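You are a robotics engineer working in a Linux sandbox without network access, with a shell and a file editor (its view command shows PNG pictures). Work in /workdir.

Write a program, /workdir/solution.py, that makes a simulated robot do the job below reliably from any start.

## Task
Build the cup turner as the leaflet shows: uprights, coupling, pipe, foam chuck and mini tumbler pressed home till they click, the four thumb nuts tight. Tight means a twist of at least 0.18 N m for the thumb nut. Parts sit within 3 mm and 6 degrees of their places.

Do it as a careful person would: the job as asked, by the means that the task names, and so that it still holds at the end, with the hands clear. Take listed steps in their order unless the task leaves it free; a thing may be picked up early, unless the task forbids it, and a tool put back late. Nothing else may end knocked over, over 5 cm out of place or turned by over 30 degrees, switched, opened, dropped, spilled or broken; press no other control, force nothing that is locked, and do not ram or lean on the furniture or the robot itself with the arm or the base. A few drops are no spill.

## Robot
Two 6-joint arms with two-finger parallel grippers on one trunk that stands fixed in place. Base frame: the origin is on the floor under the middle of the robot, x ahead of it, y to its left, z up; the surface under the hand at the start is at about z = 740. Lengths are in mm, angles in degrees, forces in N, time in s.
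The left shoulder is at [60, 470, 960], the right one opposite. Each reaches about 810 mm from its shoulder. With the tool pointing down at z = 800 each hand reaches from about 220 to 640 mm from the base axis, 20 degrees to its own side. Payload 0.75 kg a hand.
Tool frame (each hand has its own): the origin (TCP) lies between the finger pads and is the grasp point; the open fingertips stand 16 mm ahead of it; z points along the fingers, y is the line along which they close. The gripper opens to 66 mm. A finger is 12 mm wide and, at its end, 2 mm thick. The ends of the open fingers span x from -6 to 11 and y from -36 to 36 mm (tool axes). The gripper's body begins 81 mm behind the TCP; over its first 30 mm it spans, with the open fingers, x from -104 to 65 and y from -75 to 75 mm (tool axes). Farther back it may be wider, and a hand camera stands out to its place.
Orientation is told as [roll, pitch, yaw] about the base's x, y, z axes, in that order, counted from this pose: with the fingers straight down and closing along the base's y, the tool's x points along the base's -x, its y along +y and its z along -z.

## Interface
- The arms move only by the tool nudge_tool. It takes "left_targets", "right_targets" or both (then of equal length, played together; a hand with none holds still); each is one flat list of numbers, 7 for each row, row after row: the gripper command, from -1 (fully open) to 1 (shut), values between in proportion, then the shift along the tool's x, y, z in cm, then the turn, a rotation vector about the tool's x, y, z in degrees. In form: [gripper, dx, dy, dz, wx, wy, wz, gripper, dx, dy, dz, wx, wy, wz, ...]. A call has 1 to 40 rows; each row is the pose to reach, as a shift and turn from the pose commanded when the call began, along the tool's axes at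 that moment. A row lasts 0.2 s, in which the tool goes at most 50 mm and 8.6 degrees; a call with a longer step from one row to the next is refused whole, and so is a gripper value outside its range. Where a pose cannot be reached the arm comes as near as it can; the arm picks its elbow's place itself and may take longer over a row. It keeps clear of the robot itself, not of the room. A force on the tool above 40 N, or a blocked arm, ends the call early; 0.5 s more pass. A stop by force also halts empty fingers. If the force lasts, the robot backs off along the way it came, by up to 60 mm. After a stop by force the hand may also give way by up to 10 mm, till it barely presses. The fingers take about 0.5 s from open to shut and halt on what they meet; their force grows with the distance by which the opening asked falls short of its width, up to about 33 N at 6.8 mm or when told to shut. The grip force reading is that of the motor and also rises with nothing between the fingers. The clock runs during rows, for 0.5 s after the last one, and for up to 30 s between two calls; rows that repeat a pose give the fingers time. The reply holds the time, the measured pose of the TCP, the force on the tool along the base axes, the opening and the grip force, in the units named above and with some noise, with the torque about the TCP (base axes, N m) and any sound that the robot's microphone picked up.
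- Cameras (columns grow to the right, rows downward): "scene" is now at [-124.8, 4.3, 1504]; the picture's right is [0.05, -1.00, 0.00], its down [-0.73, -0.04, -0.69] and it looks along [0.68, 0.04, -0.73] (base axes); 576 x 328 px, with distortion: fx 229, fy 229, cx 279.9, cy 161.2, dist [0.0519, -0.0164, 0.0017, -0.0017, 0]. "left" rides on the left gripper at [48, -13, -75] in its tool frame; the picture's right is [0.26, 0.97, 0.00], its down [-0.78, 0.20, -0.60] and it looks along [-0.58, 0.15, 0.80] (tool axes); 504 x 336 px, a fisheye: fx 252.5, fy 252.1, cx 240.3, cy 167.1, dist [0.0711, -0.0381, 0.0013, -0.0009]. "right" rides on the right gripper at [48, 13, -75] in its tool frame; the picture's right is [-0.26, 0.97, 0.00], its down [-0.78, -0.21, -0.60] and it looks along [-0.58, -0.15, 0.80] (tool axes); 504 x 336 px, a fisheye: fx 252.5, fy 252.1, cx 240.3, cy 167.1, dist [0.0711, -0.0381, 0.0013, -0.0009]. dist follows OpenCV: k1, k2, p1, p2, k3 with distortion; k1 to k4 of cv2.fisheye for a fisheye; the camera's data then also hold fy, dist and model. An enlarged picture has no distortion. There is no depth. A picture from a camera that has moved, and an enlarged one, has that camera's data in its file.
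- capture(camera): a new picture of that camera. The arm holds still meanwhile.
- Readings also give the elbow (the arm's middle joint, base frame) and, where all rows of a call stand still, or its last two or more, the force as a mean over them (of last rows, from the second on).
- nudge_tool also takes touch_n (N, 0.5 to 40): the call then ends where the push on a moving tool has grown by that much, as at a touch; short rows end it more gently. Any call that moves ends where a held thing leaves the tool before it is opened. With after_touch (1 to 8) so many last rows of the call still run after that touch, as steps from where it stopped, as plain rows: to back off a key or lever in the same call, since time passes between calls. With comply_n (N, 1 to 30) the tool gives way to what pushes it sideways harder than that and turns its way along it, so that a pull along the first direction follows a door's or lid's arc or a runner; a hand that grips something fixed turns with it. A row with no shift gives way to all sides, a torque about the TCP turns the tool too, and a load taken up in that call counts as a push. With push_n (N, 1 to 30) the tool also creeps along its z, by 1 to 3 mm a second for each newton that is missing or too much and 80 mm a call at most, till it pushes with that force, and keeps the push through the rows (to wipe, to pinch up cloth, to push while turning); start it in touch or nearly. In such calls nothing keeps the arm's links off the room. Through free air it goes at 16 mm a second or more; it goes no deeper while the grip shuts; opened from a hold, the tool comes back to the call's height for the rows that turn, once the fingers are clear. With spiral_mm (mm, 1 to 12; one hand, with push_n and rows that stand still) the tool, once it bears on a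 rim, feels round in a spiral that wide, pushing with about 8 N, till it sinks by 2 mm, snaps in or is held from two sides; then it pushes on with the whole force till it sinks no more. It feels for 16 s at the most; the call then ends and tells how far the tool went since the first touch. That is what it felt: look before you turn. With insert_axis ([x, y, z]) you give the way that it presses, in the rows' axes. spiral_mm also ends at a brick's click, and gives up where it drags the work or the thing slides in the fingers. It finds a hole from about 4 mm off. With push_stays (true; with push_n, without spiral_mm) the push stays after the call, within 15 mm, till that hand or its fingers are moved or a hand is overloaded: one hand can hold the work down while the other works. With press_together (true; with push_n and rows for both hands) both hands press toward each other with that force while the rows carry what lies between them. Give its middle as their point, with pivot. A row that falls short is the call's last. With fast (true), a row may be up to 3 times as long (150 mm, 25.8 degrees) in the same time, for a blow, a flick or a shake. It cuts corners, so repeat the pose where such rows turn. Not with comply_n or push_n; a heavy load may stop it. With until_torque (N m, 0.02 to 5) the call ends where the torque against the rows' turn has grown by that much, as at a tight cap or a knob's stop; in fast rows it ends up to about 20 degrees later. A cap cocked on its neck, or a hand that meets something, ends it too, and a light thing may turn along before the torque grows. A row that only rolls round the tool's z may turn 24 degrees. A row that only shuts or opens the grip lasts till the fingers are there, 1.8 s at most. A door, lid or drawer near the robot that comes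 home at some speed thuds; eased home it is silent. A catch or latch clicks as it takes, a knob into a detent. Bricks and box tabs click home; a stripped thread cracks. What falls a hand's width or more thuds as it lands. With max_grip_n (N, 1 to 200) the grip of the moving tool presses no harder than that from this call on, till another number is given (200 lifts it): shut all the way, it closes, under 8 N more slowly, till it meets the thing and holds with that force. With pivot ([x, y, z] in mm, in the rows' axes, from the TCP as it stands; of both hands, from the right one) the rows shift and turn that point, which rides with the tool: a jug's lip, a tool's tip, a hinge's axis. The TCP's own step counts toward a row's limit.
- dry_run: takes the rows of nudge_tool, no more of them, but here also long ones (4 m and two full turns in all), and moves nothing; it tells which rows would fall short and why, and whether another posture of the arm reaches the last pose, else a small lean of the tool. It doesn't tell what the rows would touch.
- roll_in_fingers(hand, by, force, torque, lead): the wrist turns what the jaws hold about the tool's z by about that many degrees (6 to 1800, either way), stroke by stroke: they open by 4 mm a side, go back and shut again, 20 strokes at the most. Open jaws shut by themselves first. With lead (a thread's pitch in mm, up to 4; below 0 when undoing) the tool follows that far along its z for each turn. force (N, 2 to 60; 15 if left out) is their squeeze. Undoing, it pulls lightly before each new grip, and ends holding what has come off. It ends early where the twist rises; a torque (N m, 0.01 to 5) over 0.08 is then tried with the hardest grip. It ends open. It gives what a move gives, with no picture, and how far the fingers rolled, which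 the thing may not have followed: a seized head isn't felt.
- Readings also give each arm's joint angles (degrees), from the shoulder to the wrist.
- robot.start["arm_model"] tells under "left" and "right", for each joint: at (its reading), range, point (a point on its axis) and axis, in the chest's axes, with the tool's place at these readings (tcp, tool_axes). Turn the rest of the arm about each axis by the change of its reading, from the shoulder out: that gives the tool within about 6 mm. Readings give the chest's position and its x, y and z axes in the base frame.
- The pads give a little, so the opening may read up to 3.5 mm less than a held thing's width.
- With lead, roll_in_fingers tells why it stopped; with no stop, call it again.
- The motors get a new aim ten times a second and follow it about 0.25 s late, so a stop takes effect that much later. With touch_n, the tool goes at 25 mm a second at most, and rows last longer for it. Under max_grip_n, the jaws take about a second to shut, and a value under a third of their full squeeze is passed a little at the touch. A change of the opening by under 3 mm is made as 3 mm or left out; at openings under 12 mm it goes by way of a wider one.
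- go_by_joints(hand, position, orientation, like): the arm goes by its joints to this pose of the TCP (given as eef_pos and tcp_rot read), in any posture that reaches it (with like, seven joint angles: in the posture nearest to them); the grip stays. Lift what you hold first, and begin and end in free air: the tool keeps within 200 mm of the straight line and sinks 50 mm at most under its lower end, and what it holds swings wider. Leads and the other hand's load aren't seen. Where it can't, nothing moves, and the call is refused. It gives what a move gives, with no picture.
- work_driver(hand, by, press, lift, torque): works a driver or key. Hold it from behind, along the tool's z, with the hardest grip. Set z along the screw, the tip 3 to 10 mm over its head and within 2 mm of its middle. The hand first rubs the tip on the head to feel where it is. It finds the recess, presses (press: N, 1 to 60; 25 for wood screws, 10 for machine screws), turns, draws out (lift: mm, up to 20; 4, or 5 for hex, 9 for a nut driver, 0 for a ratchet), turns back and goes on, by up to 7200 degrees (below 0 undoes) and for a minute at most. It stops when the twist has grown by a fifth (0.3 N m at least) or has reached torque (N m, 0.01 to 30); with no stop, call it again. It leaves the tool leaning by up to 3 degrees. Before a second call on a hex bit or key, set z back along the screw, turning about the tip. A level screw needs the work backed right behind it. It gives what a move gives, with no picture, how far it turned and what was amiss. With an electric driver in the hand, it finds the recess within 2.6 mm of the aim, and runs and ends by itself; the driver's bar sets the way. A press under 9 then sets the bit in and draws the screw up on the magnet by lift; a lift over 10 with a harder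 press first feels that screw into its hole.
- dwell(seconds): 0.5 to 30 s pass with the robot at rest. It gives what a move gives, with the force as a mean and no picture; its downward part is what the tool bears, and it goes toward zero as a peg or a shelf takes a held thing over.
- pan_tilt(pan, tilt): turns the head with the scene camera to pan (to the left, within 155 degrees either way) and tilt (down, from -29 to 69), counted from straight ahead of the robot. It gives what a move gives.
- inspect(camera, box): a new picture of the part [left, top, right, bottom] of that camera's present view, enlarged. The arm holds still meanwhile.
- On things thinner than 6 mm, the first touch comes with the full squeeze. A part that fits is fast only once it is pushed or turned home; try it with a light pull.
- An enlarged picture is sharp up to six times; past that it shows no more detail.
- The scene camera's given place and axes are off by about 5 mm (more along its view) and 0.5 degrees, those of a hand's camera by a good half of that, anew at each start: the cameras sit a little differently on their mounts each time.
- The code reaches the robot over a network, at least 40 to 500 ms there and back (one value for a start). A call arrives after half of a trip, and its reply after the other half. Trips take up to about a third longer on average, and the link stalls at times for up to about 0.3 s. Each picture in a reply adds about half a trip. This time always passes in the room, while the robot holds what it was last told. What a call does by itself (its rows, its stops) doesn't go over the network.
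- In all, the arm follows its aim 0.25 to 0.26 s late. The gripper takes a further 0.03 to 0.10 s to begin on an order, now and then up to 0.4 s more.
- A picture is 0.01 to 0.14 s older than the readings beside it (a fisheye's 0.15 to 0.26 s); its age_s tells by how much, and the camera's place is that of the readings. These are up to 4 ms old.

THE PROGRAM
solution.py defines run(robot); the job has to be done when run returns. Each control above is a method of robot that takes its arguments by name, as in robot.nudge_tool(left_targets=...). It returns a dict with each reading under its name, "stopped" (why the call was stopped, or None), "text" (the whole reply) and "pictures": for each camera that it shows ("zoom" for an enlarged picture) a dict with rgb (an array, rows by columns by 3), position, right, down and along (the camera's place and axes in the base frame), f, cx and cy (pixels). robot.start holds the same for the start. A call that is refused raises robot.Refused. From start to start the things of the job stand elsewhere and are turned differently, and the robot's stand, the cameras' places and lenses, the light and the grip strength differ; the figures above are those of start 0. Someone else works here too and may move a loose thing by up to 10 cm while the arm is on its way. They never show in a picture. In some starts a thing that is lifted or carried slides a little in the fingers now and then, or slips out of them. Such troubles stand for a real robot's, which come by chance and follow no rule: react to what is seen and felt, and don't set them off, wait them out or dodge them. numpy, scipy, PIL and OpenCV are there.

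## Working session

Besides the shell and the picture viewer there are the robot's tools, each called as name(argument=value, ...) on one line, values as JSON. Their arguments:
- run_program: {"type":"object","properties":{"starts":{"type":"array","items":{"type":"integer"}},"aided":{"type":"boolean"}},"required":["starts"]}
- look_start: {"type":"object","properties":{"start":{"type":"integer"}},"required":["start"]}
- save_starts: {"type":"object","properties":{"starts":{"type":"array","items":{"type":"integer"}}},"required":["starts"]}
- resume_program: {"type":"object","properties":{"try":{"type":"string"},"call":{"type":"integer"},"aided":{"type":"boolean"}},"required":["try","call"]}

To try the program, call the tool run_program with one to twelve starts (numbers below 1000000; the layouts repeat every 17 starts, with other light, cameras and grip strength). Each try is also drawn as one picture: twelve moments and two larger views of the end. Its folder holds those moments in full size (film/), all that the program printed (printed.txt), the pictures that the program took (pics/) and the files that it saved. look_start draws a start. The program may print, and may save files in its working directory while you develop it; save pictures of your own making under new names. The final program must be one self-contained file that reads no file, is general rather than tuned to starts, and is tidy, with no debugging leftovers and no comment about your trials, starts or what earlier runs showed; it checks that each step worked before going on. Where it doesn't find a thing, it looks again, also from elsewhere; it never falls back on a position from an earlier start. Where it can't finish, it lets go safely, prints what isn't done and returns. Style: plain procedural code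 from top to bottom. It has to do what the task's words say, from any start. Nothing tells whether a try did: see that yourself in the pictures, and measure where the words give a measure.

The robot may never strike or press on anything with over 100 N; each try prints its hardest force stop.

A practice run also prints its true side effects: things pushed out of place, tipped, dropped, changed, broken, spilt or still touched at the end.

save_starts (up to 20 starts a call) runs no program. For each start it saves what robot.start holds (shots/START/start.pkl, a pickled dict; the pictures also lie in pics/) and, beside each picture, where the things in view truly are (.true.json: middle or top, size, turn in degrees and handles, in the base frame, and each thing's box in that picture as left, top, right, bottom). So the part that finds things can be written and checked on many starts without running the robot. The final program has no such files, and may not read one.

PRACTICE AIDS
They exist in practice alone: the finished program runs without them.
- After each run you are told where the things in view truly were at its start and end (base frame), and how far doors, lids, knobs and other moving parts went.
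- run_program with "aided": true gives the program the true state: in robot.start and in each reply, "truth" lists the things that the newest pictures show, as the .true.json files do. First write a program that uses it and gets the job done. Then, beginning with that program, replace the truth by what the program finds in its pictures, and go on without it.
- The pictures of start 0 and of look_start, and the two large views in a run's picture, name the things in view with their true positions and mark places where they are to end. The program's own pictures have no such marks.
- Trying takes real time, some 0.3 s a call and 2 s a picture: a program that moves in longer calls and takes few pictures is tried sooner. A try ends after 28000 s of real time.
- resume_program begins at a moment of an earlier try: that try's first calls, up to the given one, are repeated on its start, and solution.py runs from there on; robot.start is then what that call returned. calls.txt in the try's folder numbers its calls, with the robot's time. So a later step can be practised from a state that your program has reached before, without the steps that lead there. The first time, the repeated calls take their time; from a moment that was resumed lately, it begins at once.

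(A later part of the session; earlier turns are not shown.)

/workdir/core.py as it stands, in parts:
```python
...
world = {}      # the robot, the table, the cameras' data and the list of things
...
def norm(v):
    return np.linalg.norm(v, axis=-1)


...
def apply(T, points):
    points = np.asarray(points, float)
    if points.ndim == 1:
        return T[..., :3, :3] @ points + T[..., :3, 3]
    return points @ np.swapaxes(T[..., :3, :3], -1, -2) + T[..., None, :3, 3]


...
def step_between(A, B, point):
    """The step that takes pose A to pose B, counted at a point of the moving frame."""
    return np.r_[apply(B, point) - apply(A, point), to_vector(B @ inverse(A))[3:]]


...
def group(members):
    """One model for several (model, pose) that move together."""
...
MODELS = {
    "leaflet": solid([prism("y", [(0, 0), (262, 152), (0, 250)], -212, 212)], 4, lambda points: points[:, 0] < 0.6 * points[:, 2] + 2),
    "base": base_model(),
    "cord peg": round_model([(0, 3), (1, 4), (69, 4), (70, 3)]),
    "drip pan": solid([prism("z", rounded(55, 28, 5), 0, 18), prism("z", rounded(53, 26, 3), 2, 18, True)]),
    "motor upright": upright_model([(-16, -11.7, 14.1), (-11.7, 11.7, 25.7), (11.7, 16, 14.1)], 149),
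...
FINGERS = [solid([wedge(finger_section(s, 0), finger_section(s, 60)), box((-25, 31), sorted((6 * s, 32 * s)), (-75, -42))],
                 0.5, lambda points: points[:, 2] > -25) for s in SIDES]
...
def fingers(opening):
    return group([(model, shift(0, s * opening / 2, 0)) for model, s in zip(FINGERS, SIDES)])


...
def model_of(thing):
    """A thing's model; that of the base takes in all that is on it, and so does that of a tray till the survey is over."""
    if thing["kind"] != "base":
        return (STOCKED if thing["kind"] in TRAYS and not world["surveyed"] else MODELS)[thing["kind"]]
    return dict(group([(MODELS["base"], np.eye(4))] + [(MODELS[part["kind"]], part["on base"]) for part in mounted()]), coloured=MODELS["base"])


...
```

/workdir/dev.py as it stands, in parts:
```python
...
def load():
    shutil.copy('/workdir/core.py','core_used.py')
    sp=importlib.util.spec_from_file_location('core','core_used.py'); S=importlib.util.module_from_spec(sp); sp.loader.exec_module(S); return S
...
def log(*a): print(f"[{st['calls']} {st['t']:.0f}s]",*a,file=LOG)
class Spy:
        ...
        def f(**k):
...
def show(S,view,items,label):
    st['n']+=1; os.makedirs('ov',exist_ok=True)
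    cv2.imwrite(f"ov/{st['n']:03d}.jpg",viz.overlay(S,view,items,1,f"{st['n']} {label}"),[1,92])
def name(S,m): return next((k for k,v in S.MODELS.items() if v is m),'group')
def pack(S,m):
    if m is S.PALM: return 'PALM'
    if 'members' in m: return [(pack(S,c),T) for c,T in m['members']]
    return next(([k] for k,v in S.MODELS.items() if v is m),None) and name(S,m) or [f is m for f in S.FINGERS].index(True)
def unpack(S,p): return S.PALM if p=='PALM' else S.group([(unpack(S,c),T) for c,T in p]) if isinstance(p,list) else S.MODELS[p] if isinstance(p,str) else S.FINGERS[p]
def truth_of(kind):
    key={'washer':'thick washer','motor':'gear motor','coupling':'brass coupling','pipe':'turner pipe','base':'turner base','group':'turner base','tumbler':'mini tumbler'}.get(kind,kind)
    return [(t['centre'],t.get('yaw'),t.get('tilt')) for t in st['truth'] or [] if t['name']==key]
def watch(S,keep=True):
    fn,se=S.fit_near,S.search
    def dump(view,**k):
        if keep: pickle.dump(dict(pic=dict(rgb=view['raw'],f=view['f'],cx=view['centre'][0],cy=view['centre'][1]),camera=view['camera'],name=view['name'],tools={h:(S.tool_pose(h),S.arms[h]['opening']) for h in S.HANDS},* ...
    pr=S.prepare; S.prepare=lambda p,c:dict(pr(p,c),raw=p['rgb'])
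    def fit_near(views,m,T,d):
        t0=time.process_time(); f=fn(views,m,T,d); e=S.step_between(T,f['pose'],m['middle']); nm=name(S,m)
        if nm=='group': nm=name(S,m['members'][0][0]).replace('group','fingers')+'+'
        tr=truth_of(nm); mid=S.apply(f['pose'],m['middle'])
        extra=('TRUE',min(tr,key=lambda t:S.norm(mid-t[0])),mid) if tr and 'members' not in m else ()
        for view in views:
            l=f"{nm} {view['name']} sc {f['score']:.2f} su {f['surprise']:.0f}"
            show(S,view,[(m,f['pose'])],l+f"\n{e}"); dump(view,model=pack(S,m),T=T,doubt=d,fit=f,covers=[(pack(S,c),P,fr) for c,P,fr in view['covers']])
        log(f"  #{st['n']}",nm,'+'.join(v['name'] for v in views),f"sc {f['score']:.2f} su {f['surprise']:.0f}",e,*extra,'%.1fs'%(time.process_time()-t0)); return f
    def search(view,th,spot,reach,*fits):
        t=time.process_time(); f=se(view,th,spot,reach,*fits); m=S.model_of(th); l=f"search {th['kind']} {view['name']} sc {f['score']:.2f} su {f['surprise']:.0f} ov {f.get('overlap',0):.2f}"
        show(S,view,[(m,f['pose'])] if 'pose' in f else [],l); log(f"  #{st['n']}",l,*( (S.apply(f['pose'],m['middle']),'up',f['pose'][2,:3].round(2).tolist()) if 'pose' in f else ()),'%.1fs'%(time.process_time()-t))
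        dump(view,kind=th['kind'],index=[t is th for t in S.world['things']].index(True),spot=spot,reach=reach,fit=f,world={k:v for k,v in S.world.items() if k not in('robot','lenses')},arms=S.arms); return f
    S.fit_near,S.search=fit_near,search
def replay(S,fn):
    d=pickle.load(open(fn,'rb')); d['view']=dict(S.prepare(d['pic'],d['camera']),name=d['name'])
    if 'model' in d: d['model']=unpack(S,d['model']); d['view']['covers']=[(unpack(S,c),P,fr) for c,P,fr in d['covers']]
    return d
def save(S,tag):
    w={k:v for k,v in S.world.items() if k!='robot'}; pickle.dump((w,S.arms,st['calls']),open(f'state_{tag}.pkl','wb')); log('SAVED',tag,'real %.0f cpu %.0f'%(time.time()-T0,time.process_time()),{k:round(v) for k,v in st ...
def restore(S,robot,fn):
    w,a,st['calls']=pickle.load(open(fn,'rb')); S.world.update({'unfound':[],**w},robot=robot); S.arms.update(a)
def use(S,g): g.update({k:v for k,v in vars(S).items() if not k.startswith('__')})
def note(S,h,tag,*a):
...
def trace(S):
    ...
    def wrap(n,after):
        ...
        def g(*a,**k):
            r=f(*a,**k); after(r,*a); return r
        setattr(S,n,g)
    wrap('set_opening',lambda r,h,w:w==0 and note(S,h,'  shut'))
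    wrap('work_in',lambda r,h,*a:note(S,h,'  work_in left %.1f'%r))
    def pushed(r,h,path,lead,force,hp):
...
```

```bash
cd /workdir; python - <<'E'
s=open('dev.py').read()
s=s.replace("""    return next(([k] for k,v in S.MODELS.items() if v is m),None) and name(S,m) or [f is m for f in S.FINGERS].index(True)
def unpack(S,p): return S.PALM if p=='PALM' else""","""    for k,v in S.MODELS.items():
        if v is m: return k
        if v['points'] is m['points']: return 'solid '+k
    return [f is m for f in S.FINGERS].index(True)
def unpack(S,p): return S.PALM if p=='PALM' else dict(S.MODELS[p[6:]],pieces=S.MODELS[p[6:]]['pieces'][:1]) if p[:6 if isinstance(p,str) else 0]=='solid ' else""") if False else s
old=s[s.index("    return next(([k] for k,v in S.MODELS.items() if v is m),None)"):s.index("def truth_of")]
new='''    for k,v in S.MODELS.items():
        if v is m: return k
        if v['points'] is m['points']: return 'solid '+k
    return [f is m for f in S.FINGERS].index(True)
def unpack(S,p):
    if isinstance(p,list): return S.group([(unpack(S,c),T) for c,T in p])
    if not isinstance(p,str): return S.FINGERS[p]
    if p=='PALM': return S.PALM
    if p.startswith('solid '): return dict(S.MODELS[p[6:]],pieces=S.MODELS[p[6:]]['pieces'][:1])
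    return S.MODELS[p]
'''
s=s.replace(old,new)
# guard logging
a=s.index("    def fit_near(views,m,T,d):"); b=s.index("    S.fit_near,S.search=fit_near,search")
new='''    def fit_near(views,m,T,d):
        t0=time.process_time(); f=fn(views,m,T,d)
        try:
            e=S.step_between(T,f['pose'],m['middle']); nm=name(S,m)
            if nm=='group': nm=name(S,m['members'][0][0]).replace('group','fingers')+'+'
            tr=truth_of(nm); mid=S.apply(f['pose'],m['middle'])
            extra=('TRUE',min(tr,key=lambda t:S.norm(mid-t[0])),mid) if tr and 'members' not in m else ()
            for view in views:
                l=f"{nm} {view['name']} sc {f['score']:.2f} su {f['surprise']:.0f}"
                show(S,view,[(m,f['pose'])],l+f"\\n{e}"); dump(view,model=pack(S,m),T=T,doubt=d,fit=f,covers=[(pack(S,c),P,fr) for c,P,fr in view['covers']])
            log(f"  #{st['n']}",nm,'+'.join(v['name'] for v in views),f"sc {f['score']:.2f} su {f['surprise']:.0f}",e,*extra,'%.1fs'%(time.process_time()-t0))
        except Exception as x: log('LOGGER ERROR',repr(x))
        return f
    def search(view,th,spot,reach,*fits):
        t=time.process_time(); f=se(view,th,spot,reach,*fits)
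        try:
            m=S.model_of(th); l=f"search {th['kind']} {view['name']} sc {f['score']:.2f} su {f['surprise']:.0f} ov {f.get('overlap',0):.2f}"
            show(S,view,[(m,f['pose'])] if 'pose' in f else [],l); log(f"  #{st['n']}",l,*( (S.apply(f['pose'],m['middle']),'up',f['pose'][2,:3].round(2).tolist()) if 'pose' in f else ()),'%.1fs'%(time.process_time()-t))
            dump(view,kind=th['kind'],index=[t is th for t in S.world['things']].index(True),spot=spot,reach=reach,fit=f,world={k:v for k,v in S.world.items() if k not in('robot','lenses')},arms=S.arms)
        except Exception as x: log('LOGGER ERROR',repr(x))
        return f
'''
s=s[:a]+new+s[b:]
s=s.replace("""            r=f(*a,**k); after(r,*a); return r""","""            r=f(*a,**k)
            try: after(r,*a)
            except Exception as x: log('LOGGER ERROR',n,repr(x))
            return r""")
open('dev.py','w').write(s)
E
python - <<'E'
import sys; sys.path.insert(0,'/workdir')
import os; os.makedirs('/tmp/t1',exist_ok=True); os.chdir('/tmp/t1')
import dev
S=dev.load(); dev.watch(S); dev.trace(S)
for k in ('pipe','tumbler','washer'):
    m=S.MODELS[k]; c=dict(m,pieces=m['pieces'][:1]); p=dev.pack(S,c); print(p,len(dev.unpack(S,p)['pieces']),dev.pack(S,m))
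print(dev.pack(S,S.fingers(30)),dev.pack(S,S.PALM))
E
cat solution.py; nproc; free -g
```

```text
solid pipe 1 pipe
solid tumbler 1 tumbler
solid washer 1 washer
[(0, array([[ 1.,  0.,  0.,  0.],
       [ 0.,  1.,  0., 15.],
       [ 0.,  0.,  1.,  0.],
       [ 0.,  0.,  0.,  1.]])), (1, array([[  1.,   0.,   0.,   0.],
       [  0.,   1.,   0., -15.],
       [  0.,   0.,   1.,   0.],
       [  0.,   0.,   0.,   1.]]))] PALM
import sys; sys.path.insert(0,'/workdir'); import dev
def run(robot):
    S=dev.load(); dev.watch(S); dev.trace(S); dev.drive(S,dev.Spy(robot),last=20)
2
               total        used        free      shared  buff/cache   available
Mem:               3           0           3           0           0           3
Swap:              0           0           0
```

run_program(starts=[217,218,230,226,222,223,224,227])

```text
start 217: the program ran to its end; ended at 1244 s after 526 calls; force stops 0; side effects: none; picture: runs/051_start217/film.png
truly, at the start (base frame, mm): turner base middle [591.0, 186.0, 753.0], turned 148.0 degrees; motor clamp middle [576.0, 550.0, 767.0], turned -40.0 degrees; thick washer middle [473.0, 541.0, 760.0], turned 90.0 degrees; thick washer middle [473.0, 487.0, 760.0], turned 90.0 degrees; pipe clamp middle [565.0, 468.0, 760.0], turned -90.0 degrees; thick washer middle [473.0, 433.0, 760.0], turned 90.0 degrees; thick washer middle [473.0, 379.0, 760.0], turned 90.0 degrees; gear motor middle [685.0, 391.0, 777.0], turned 179.0 degrees; drip pan middle [550.0, -158.0, 758.0], turned -90.0 degrees; cord peg middle [551.0, -264.0, 786.0], turned 90.0 degrees; cord peg middle [551.0, -300.0, 786.0], turned 90.0 degrees; motor upright middle [685.0, 540.0, 823.0], turned -90.0 degrees;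 thumb nut middle [473.0, -58.0, 748.0], turned 154.0 degrees; thumb nut middle [410.0, -157.0, 748.0], turned 0.0 degrees; pipe upright middle [685.0, 468.0, 816.0], turned -90.0 degrees; thumb nut middle [481.0, -236.0, 762.0], turned 90.0 degrees
truly, at the end (base frame, mm): turner base middle [475.0, 155.0, 753.0], turned -89.0 degrees; motor clamp middle [576.0, 550.0, 767.0], turned -40.0 degrees; thick washer middle [473.0, 541.0, 760.0], turned 90.0 degrees; thick washer middle [473.0, 487.0, 760.0], turned 90.0 degrees; pipe clamp middle [565.0, 468.0, 760.0], turned -90.0 degrees; thick washer middle [473.0, 379.0, 760.0], turned 90.0 degrees; gear motor middle [685.0, 391.0, 777.0], turned 179.0 degrees; drip pan middle [483.0, -392.0, 749.0], turned -30.0 degrees; cord peg middle [523.0, 221.0, 781.0], turned -97.0 degrees; cord peg middle [607.0, 294.0, 744.0], turned 27.0 degrees; motor upright middle [573.0, 183.0, 771.0], turned -179.0 degrees; thumb nut middle [473.0, -88.0, 748.0], turned 150.0 degrees; thumb nut middle [410.0, -157.0, 748.0], turned 0.0 degrees; pipe upright middle [685.0, 468.0, 816.0], turned -90.0 degrees; thumb nut middle [482.0, -242.0, 762.0], turned 91.0 degrees; thumb nut middle [462.0, -292.0, 757.0], turned 152.0 degrees
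[85 226s] Setback: the cord peg is not seen in the fingers.
[173 462s] Setback: the cord peg did not go in.
[197 509s] Setback: the cord peg did not go in.
[221 552s] Setback: the cord peg did not go in.
[236 584s] Setback: the cord peg did not go in.
[240 590s] Setback: the cord peg is not seen in the fingers.
[252 638s] Setback: the cord peg was missed by the fingers.
[287 748s] Setback: something is in the hand's way.
[294 760s] Setback: something is in the hand's way.
[294 760s] FAILED seat 1 cord peg it failed 8 times
[318 808s] Setback: no grip on the drip pan leads to its place.
[324 824s] Setback: something is in the hand's way.
[354 882s] Setback: no grip on the drip pan leads to its place.
[370 917s] Setback: no grip on the drip pan leads to its place.
[387 953s] Setback: no grip on the drip pan leads to its place.
[404 989s] Setback: no grip on the drip pan leads to its place.
[420 1021s] Setback: no grip on the drip pan leads to its place.
[435 1052s] Setback: no grip on the drip pan leads to its place.
[435 1052s] FAILED seat 2 drip pan it failed 8 times
[458 1105s] Setback: something is in the hand's way.
[464 1117s] Setback: something is in the hand's way.
[470 1129s] Setback: something is in the hand's way.
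[476 1141s] Setback: something is in the hand's way.
[482 1152s] Setback: something is in the hand's way.
[488 1163s] Setback: something is in the hand's way.
[506 1194s] Setback: no grip on the motor upright leads to its place.
[523 1234s] Setback: no grip on the motor upright leads to its place.
[523 1234s] FAILED seat 3 motor upright it failed 8 times
END 526 1244.2 owed 0 real 1843 cpu 356

start 218: the program ran to its end; ended at 2391 s after 1087 calls; force stops 0; side effects: none; picture: runs/051_start218/film.png
truly, at the start (base frame, mm): turner base middle [562.0, -108.0, 753.0], turned -90.0 degrees; motor clamp middle [457.0, 385.0, 764.0], turned -141.0 degrees; thick washer middle [373.0, 341.0, 760.0], turned 90.0 degrees; thick washer middle [373.0, 287.0, 760.0], turned 90.0 degrees; pipe clamp middle [318.0, 304.0, 750.0], turned -1.0 degrees; thick washer middle [373.0, 233.0, 760.0], turned 90.0 degrees; thick washer middle [373.0, 179.0, 760.0], turned 90.0 degrees; gear motor middle [585.0, 191.0, 777.0], turned 179.0 degrees; drip pan middle [462.0, -365.0, 758.0], turned -92.0 degrees; cord peg middle [458.0, -471.0, 786.0], turned 88.0 degrees; cord peg middle [457.0, -507.0, 786.0], turned 88.0 degrees; motor upright middle [644.0, 353.0, 823.0], turned 11.0 degrees; thumb nut middle [363.0, -287.0, 749.0], turned -59.0 degrees; thumb nut middle [392.0, -385.0, 762.0], turned 88.0 degrees; pipe upright middle [585.0, 268.0, 816.0], turned -90.0 degrees; thumb nut middle [372.0, -443.0, 758.0], turned -134.0 degrees
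truly, at the end (base frame, mm): turner base middle [359.0, -27.0, 753.0], turned -91.0 degrees; motor clamp middle [362.0, 98.0, 859.0], turned 88.0 degrees; thick washer middle [402.0, 97.0, 879.0], turned 105.0 degrees; thick washer middle [323.0, 98.0, 879.0], turned 74.0 degrees; pipe clamp middle [359.0, -19.0, 852.0], turned 89.0 degrees; thick washer middle [399.0, -20.0, 865.0], turned -4.0 degrees; thick washer middle [320.0, -19.0, 865.0], turned -136.0 degrees; gear motor middle [362.0, 88.0, 840.0], turned 179.0 degrees; drip pan middle [358.0, -112.0, 770.0], turned -91.0 degrees; cord peg middle [409.0, 38.0, 781.0], turned 120.0 degrees; cord peg middle [313.0, 40.0, 781.0], turned 148.0 degrees; motor upright middle [362.0, 98.0, 820.0], turned 89.0 degrees; thumb nut middle [319.0, -19.0, 874.0], turned -41.0 degrees; thumb nut middle [322.0, 99.0, 888.0], turned 156.0 degrees; pipe upright middle [359.0, -19.0, 813.0], turned -91.0 degrees; thumb nut middle [399.0, -20.0, 874.0], turned -22.0 degrees
[147 338s] Setback: the motor upright is not where it was.
[230 511s] Setback: the base is not where it was.
[262 576s] Setback: the motor upright is not where it was.
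[284 629s] Setback: the move was stopped: stopped in row 7 (left hand): the held thing left the tool; the commanded pose is now the measured one.
[296 651s] Setback: the motor upright is not where it was.
[667 1469s] Setback: the base is not where it was.
[837 1833s] Setback: the washer has slid in the fingers.
END 1087 2391.1 owed 0 real 4061 cpu 447

start 230: the program ran to its end; ended at 1592 s after 865 calls; force stops 0; side effects: none; picture: runs/051_start230/film.png
truly, at the start (base frame, mm): turner base middle [481.0, 89.0, 753.0], turned -15.0 degrees; motor clamp middle [428.0, 478.0, 764.0], turned -29.0 degrees; thick washer middle [323.0, 441.0, 760.0], turned 90.0 degrees; thick washer middle [323.0, 387.0, 760.0], turned 90.0 degrees; pipe clamp middle [415.0, 368.0, 760.0], turned -90.0 degrees; thick washer middle [323.0, 333.0, 760.0], turned 90.0 degrees; thick washer middle [323.0, 279.0, 760.0], turned 90.0 degrees; gear motor middle [535.0, 291.0, 777.0], turned 179.0 degrees; drip pan middle [424.0, -253.0, 758.0], turned -94.0 degrees; cord peg middle [416.0, -358.0, 786.0], turned 86.0 degrees; cord peg middle [414.0, -394.0, 786.0], turned 86.0 degrees; motor upright middle [535.0, 440.0, 823.0], turned -90.0 degrees; thumb nut middle [317.0, -182.0, 751.0], turned -63.0 degrees; thumb nut middle [313.0, -269.0, 753.0], turned 61.0 degrees; pipe upright middle [535.0, 368.0, 816.0], turned -90.0 degrees; thumb nut middle [303.0, -352.0, 754.0], turned -15.0 degrees
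truly, at the end (base frame, mm): turner base middle [298.0, 46.0, 753.0], turned -90.0 degrees; motor clamp middle [299.0, 171.0, 859.0], turned -90.0 degrees; thick washer middle [338.0, 171.0, 879.0], turned 88.0 degrees; thick washer middle [259.0, 171.0, 879.0], turned 122.0 degrees; pipe clamp middle [298.0, 55.0, 852.0], turned -91.0 degrees; thick washer middle [338.0, 54.0, 865.0], turned 118.0 degrees; thick washer middle [258.0, 54.0, 865.0], turned 90.0 degrees; gear motor middle [299.0, 162.0, 840.0], turned 180.0 degrees; drip pan middle [297.0, -39.0, 770.0], turned -91.0 degrees; cord peg middle [347.0, 112.0, 781.0], turned 166.0 degrees; cord peg middle [251.0, 112.0, 781.0], turned -166.0 degrees; motor upright middle [299.0, 171.0, 820.0], turned -90.0 degrees; thumb nut middle [258.0, 54.0, 874.0], turned -145.0 degrees; thumb nut middle [338.0, 54.0, 874.0], turned -82.0 degrees; pipe upright middle [298.0, 54.0, 813.0], turned -90.0 degrees; thumb nut middle [259.0, 171.0, 888.0], turned -152.0 degrees
END 865 1592.0 owed 0 real 2990 cpu 298

start 226: the program ran to its end; ended at 2076 s after 944 calls; force stops 0; side effects: none; picture: runs/051_start226/film.png
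truly, at the start (base frame, mm): turner base middle [532.0, 120.0, 753.0], turned -91.0 degrees; motor clamp middle [536.0, 542.0, 767.0], turned -176.0 degrees; thick washer middle [423.0, 487.0, 760.0], turned 90.0 degrees; pipe clamp middle [515.0, 468.0, 760.0], turned -90.0 degrees; gear motor middle [635.0, 391.0, 777.0], turned 179.0 degrees; drip pan middle [504.0, -145.0, 758.0], turned -94.0 degrees; cord peg middle [497.0, -251.0, 786.0], turned 86.0 degrees; cord peg middle [495.0, -286.0, 786.0], turned 86.0 degrees; motor upright middle [635.0, 540.0, 823.0], turned -90.0 degrees; thumb nut middle [411.0, -100.0, 757.0], turned -148.0 degrees; thumb nut middle [432.0, -163.0, 762.0], turned 86.0 degrees; pipe upright middle [635.0, 468.0, 816.0], turned -90.0 degrees; thumb nut middle [455.0, -316.0, 749.0], turned -82.0 degrees; thumb nut middle [399.0, -241.0, 757.0], turned -177.0 degrees; brass coupling middle [515.0, 392.0, 770.0], turned 179.0 degrees; turner pipe middle [666.0, -203.0, 772.0], turned -4.0 degrees
truly, at the end (base frame, mm): turner base middle [409.0, 104.0, 753.0], turned -89.0 degrees; motor clamp middle [407.0, 228.0, 859.0], turned 90.0 degrees; thick washer middle [367.0, 228.0, 879.0], turned 73.0 degrees; pipe clamp middle [409.0, 111.0, 852.0], turned -89.0 degrees; thick washer middle [449.0, 112.0, 865.0], turned 3.0 degrees; thick washer middle [369.0, 111.0, 865.0], turned 75.0 degrees; gear motor middle [406.0, 219.0, 841.0], turned -178.0 degrees; drip pan middle [410.0, 20.0, 770.0], turned -90.0 degrees; cord peg middle [456.0, 170.0, 781.0], turned 154.0 degrees; cord peg middle [360.0, 169.0, 781.0], turned 77.0 degrees; motor upright middle [407.0, 229.0, 820.0], turned 91.0 degrees; thumb nut middle [447.0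, 229.0, 888.0], turned -140.0 degrees; thumb nut middle [367.0, 228.0, 888.0], turned 137.0 degrees; pipe upright middle [408.0, 112.0, 813.0], turned -89.0 degrees; thumb nut middle [368.0, 111.0, 874.0], turned -37.0 degrees; thumb nut middle [448.0, 112.0, 874.0], turned -146.0 degrees
[188 434s] Setback: the motor upright did not go in.
[500 1104s] Setback: the base is not where it was.
[851 1893s] Setback: the foam chuck is not where it was.
END 944 2075.7 owed 0 real 3663 cpu 322

start 222: the program ran to its end; ended at 1560 s after 823 calls; force stops 0; side effects: none; picture: runs/051_start222/film.png
truly, at the start (base frame, mm): turner base middle [459.0, 58.0, 753.0], turned 15.0 degrees; motor clamp middle [415.0, 490.0, 767.0], turned -90.0 degrees; thick washer middle [323.0, 491.0, 760.0], turned 90.0 degrees; thick washer middle [323.0, 437.0, 760.0], turned 90.0 degrees; pipe clamp middle [415.0, 418.0, 760.0], turned -90.0 degrees; thick washer middle [323.0, 383.0, 760.0], turned 90.0 degrees; thick washer middle [323.0, 329.0, 760.0], turned 90.0 degrees; gear motor middle [535.0, 341.0, 777.0], turned 179.0 degrees; drip pan middle [387.0, -209.0, 758.0], turned -87.0 degrees; cord peg middle [393.0, -315.0, 786.0], turned 93.0 degrees; cord peg middle [396.0, -351.0, 786.0], turned 93.0 degrees; motor upright middle [535.0, 490.0, 823.0], turned -90.0 degrees; thumb nut middle [309.0, -161.0, 757.0], turned 130.0 degrees; thumb nut middle [307.0, -220.0, 757.0], turned -91.0 degrees; pipe upright middle [535.0, 418.0, 816.0], turned -90.0 degrees; thumb nut middle [322.0, -290.0, 762.0], turned 93.0 degrees
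truly, at the end (base frame, mm): turner base middle [303.0, 56.0, 753.0], turned -94.0 degrees; motor clamp middle [311.0, 181.0, 859.0], turned -94.0 degrees; thick washer middle [351.0, 178.0, 879.0], turned 70.0 degrees; thick washer middle [272.0, 183.0, 879.0], turned 70.0 degrees; pipe clamp middle [304.0, 64.0, 852.0], turned -93.0 degrees; thick washer middle [343.0, 61.0, 865.0], turned -14.0 degrees; thick washer middle [264.0, 67.0, 865.0], turned 27.0 degrees; drip pan middle [298.0, -29.0, 770.0], turned -93.0 degrees; cord peg middle [355.0, 119.0, 781.0], turned 177.0 degrees; cord peg middle [259.0, 125.0, 781.0], turned -168.0 degrees; motor upright middle [311.0, 181.0, 820.0], turned -94.0 degrees; thumb nut middle [351.0, 178.0, 888.0], turned 157.0 degrees; thumb nut middle [271.0, 184.0, 888.0], turned -144.0 degrees; pipe upright middle [303.0, 64.0, 813.0], turned -94.0 degrees; thumb nut middle [343.0, 62.0, 874.0], turned -145.0 degrees; thumb nut middle [263.0, 67.0, 874.0], turned 32.0 degrees
[52 126s] Setback: the base is not where it was.
END 823 1560.2 owed 0 real 2982 cpu 249

start 223: the program ran to its end; ended at 1830 s after 825 calls; force stops 0; side effects: none; picture: runs/051_start223/film.png
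truly, at the start (base frame, mm): turner base middle [455.0, 74.0, 753.0], turned 14.0 degrees; motor clamp middle [393.0, 483.0, 767.0], turned -86.0 degrees; thick washer middle [302.0, 478.0, 760.0], turned 94.0 degrees; thick washer middle [305.0, 424.0, 760.0], turned 94.0 degrees; pipe clamp middle [398.0, 412.0, 760.0], turned -86.0 degrees; thick washer middle [309.0, 370.0, 760.0], turned 94.0 degrees; thick washer middle [313.0, 316.0, 760.0], turned 94.0 degrees; gear motor middle [524.0, 343.0, 777.0], turned -177.0 degrees; drip pan middle [397.0, -200.0, 758.0], turned -90.0 degrees; cord peg middle [397.0, -306.0, 786.0], turned 90.0 degrees; cord peg middle [397.0, -342.0, 786.0], turned 90.0 degrees; motor upright middle [513.0, 492.0, 823.0], turned -86.0 degrees; thumb nut middle [327.0, -169.0, 762.0], turned 90.0 degrees; thumb nut middle [335.0, -234.0, 759.0], turned -80.0 degrees; pipe upright middle [518.0, 420.0, 816.0], turned -86.0 degrees; thumb nut middle [327.0, -277.0, 762.0], turned 90.0 degrees
truly, at the end (base frame, mm): turner base middle [297.0, 64.0, 753.0], turned -92.0 degrees; motor clamp middle [302.0, 190.0, 859.0], turned -93.0 degrees; thick washer middle [342.0, 187.0, 879.0], turned 88.0 degrees; thick washer middle [263.0, 191.0, 879.0], turned 88.0 degrees; pipe clamp middle [298.0, 72.0, 852.0], turned -92.0 degrees; thick washer middle [337.0, 70.0, 865.0], turned 118.0 degrees; thick washer middle [258.0, 74.0, 865.0], turned 87.0 degrees; drip pan middle [293.0, -20.0, 770.0], turned -93.0 degrees; cord peg middle [348.0, 128.0, 781.0], turned 178.0 degrees; cord peg middle [252.0, 132.0, 781.0], turned -173.0 degrees; motor upright middle [302.0, 189.0, 820.0], turned -93.0 degrees; thumb nut middle [342.0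, 187.0, 888.0], turned 92.0 degrees; thumb nut middle [262.0, 191.0, 888.0], turned -99.0 degrees; pipe upright middle [297.0, 72.0, 813.0], turned -92.0 degrees; thumb nut middle [337.0, 71.0, 874.0], turned -140.0 degrees; thumb nut middle [257.0, 73.0, 874.0], turned 95.0 degrees
END 825 1829.5 owed 0 real 3343 cpu 257

start 224: the program ran to its end; ended at 1678 s after 851 calls; force stops 0; side effects: none; picture: runs/051_start224/film.png
truly, at the start (base frame, mm): turner base middle [449.0, -3.0, 753.0], turned -13.0 degrees; motor clamp middle [415.0, 440.0, 767.0], turned -90.0 degrees; thick washer middle [323.0, 441.0, 760.0], turned 90.0 degrees; thick washer middle [323.0, 387.0, 760.0], turned 90.0 degrees; pipe clamp middle [418.0, 389.0, 760.0], turned -96.0 degrees; thick washer middle [323.0, 333.0, 760.0], turned 90.0 degrees; thick washer middle [323.0, 279.0, 760.0], turned 90.0 degrees; gear motor middle [535.0, 291.0, 777.0], turned 179.0 degrees; drip pan middle [397.0, -265.0, 758.0], turned -91.0 degrees; cord peg middle [395.0, -371.0, 786.0], turned 89.0 degrees; cord peg middle [394.0, -407.0, 786.0], turned 89.0 degrees; motor upright middle [535.0, 440.0, 823.0], turned -90.0 degrees; thumb nut middle [328.0, -232.0, 762.0], turned 89.0 degrees; thumb nut middle [327.0, -286.0, 762.0], turned 89.0 degrees; pipe upright middle [535.0, 368.0, 816.0], turned -90.0 degrees; thumb nut middle [342.0, -374.0, 757.0], turned -37.0 degrees
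truly, at the end (base frame, mm): turner base middle [310.0, -8.0, 753.0], turned -90.0 degrees; motor clamp middle [309.0, 117.0, 859.0], turned -90.0 degrees; thick washer middle [349.0, 117.0, 879.0], turned 91.0 degrees; thick washer middle [270.0, 117.0, 879.0], turned 86.0 degrees; pipe clamp middle [310.0, -1.0, 852.0], turned -90.0 degrees; thick washer middle [350.0, 1.0, 865.0], turned 0.0 degrees; thick washer middle [270.0, 0.0, 865.0], turned 105.0 degrees; gear motor middle [310.0, 108.0, 841.0], turned 179.0 degrees; drip pan middle [310.0, -92.0, 770.0], turned -90.0 degrees; cord peg middle [358.0, 58.0, 781.0], turned 76.0 degrees; cord peg middle [262.0, 57.0, 781.0], turned -179.0 degrees; motor upright middle [310.0, 117.0, 820.0], turned -90.0 degrees; thumb nut middle [350.0, 117.0, 888.0], turned 18.0 degrees; thumb nut middle [270.0, 117.0, 888.0], turned 80.0 degrees; pipe upright middle [310.0, 0.0, 813.0], turned -90.0 degrees; thumb nut middle [350.0, 0.0, 874.0], turned -23.0 degrees
[122 226s] Setback: the base is not where it was.
[579 1074s] Setback: the thumb nut is not where it was.
[589 1087s] Setback: no grip on the thumb nut leads to its place.
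[666 1270s] Setback: no grip on the thumb nut leads to its place.
END 851 1677.7 owed 0 real 3120 cpu 322

start 227: the program ran to its end; ended at 1697 s after 853 calls; force stops 0; side effects: none; picture: runs/051_start227/film.png
truly, at the start (base frame, mm): turner base middle [462.0, 27.0, 753.0], turned -154.0 degrees; motor clamp middle [414.0, 476.0, 767.0], turned -112.0 degrees; thick washer middle [322.0, 449.0, 760.0], turned 89.0 degrees; thick washer middle [321.0, 395.0, 760.0], turned 89.0 degrees; pipe clamp middle [413.0, 375.0, 760.0], turned -91.0 degrees; thick washer middle [321.0, 341.0, 760.0], turned 89.0 degrees; thick washer middle [320.0, 287.0, 760.0], turned 89.0 degrees; gear motor middle [532.0, 297.0, 777.0], turned 178.0 degrees; drip pan middle [422.0, -249.0, 758.0], turned -101.0 degrees; cord peg middle [403.0, -354.0, 786.0], turned 79.0 degrees; cord peg middle [396.0, -389.0, 786.0], turned 79.0 degrees; motor upright middle [534.0, 446.0, 823.0], turned -91.0 degrees; thumb nut middle [373.0, -182.0, 757.0], turned 52.0 degrees; thumb nut middle [353.0, -243.0, 758.0], turned -169.0 degrees; pipe upright middle [533.0, 374.0, 816.0], turned -91.0 degrees; thumb nut middle [361.0, -346.0, 757.0], turned -19.0 degrees
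truly, at the end (base frame, mm): turner base middle [309.0, 9.0, 753.0], turned -89.0 degrees; motor clamp middle [307.0, 132.0, 859.0], turned -89.0 degrees; thick washer middle [346.0, 133.0, 879.0], turned 73.0 degrees; thick washer middle [267.0, 133.0, 879.0], turned 76.0 degrees; pipe clamp middle [308.0, 16.0, 852.0], turned -89.0 degrees; thick washer middle [348.0, 17.0, 865.0], turned 123.0 degrees; thick washer middle [269.0, 17.0, 865.0], turned 91.0 degrees; gear motor middle [307.0, 124.0, 841.0], turned -179.0 degrees; drip pan middle [309.0, -76.0, 770.0], turned -89.0 degrees; cord peg middle [355.0, 75.0, 781.0], turned 166.0 degrees; cord peg middle [259.0, 74.0, 781.0], turned -179.0 degrees; motor upright middle [307.0, 134.0, 820.0], turned -89.0 degrees; thumb nut middle [347.0, 134.0, 888.0], turned 42.0 degrees; thumb nut middle [267.0, 133.0, 888.0], turned 126.0 degrees; pipe upright middle [308.0, 17.0, 813.0], turned -89.0 degrees; thumb nut middle [348.0, 17.0, 874.0], turned 95.0 degrees
[477 953s] Setback: the base is not where it was.
END 853 1696.5 owed 0 real 3188 cpu 279
```

```bash
cd /workdir; ls runs/051_start218/ runs/051_start218/film; for s in 218 230 226 222 223 224 227; do echo $s $(grep -c "heard" runs/051_start$s/log.txt) $(grep -c "LOGGER" runs/051_start$s/log.txt); grep -E "heard" runs/051_start$s/log.txt | cut -c1-150; done
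```

```text
runs/051_start218/:
__pycache__
calls.txt
core_used.py
film
film.png
log.txt
ov
pics
printed.txt
solution.py
state_0.pkl
state_1.pkl
state_10.pkl
state_11.pkl
state_12.pkl
state_13.pkl
state_14.pkl
state_15.pkl
state_16.pkl
state_17.pkl
state_18.pkl
state_19.pkl
state_2.pkl
state_20.pkl
state_3.pkl
state_4.pkl
state_5.pkl
state_6.pkl
state_7.pkl
state_8.pkl
state_9.pkl

runs/051_start218/film:
00_0s.png
01_52s.png
02_125s.png
03_210s.png
04_338s.png
05_520s.png
06_805s.png
07_998s.png
08_1230s.png
09_1516s.png
10_1965s.png
11_2391s.png
218 6 0
[350 777s]   >> nudge_tool None ['heard: snap']
[382 832s]   >> nudge_tool None ['heard: snap']
[725 1580s]   >> nudge_tool None ['heard: snap']
[756 1645s]   >> nudge_tool None ['heard: snap']
[1014 2252s]   >> nudge_tool None ['heard: snap']
[1079 2374s]   >> nudge_tool None ['heard: snap']
230 6 0
[167 295s]   >> nudge_tool None ['heard: snap']
[191 332s]   >> nudge_tool None ['heard: snap']
[463 868s]   >> nudge_tool None ['heard: snap']
[504 933s]   >> nudge_tool None ['heard: snap']
[787 1465s]   >> nudge_tool None ['heard: snap']
[857 1578s]   >> nudge_tool None ['heard: snap']
226 6 0
[203 463s]   >> nudge_tool None ['heard: snap']
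[232 519s]   >> nudge_tool None ['heard: snap']
[551 1214s]   >> nudge_tool None ['heard: snap']
[608 1336s]   >> nudge_tool None ['heard: snap']
[893 1975s]   >> nudge_tool None ['heard: snap']
[936 2059s]   >> nudge_tool None ['heard: snap']
222 6 0
[185 337s]   >> nudge_tool None ['heard: snap']
[209 377s]   >> nudge_tool None ['heard: snap']
[472 890s]   >> nudge_tool None ['heard: snap']
[508 953s]   >> nudge_tool None ['heard: snap']
[747 1428s]   >> nudge_tool None ['heard: snap']
[815 1545s]   >> nudge_tool None ['heard: snap']
223 6 0
[143 317s]   >> nudge_tool None ['heard: snap']
[171 371s]   >> nudge_tool None ['heard: snap']
[431 955s]   >> nudge_tool None ['heard: snap']
[463 1024s]   >> nudge_tool None ['heard: snap']
[747 1672s]   >> nudge_tool None ['heard: snap']
[817 1812s]   >> nudge_tool None ['heard: snap']
224 6 0
[170 300s]   >> nudge_tool None ['heard: snap']
[194 338s]   >> nudge_tool None ['heard: snap']
[482 900s]   >> nudge_tool None ['heard: snap']
[512 954s]   >> nudge_tool None ['heard: snap']
[805 1598s]   >> nudge_tool None ['heard: snap']
[843 1662s]   >> nudge_tool None ['heard: snap']
227 6 0
[153 303s]   >> nudge_tool None ['heard: snap']
[176 341s]   >> nudge_tool None ['heard: snap']
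[515 1023s]   >> nudge_tool None ['heard: snap']
[547 1083s]   >> nudge_tool None ['heard: snap']
[806 1612s]   >> nudge_tool None ['heard: snap']
[845 1681s]   >> nudge_tool None ['heard: snap']
```

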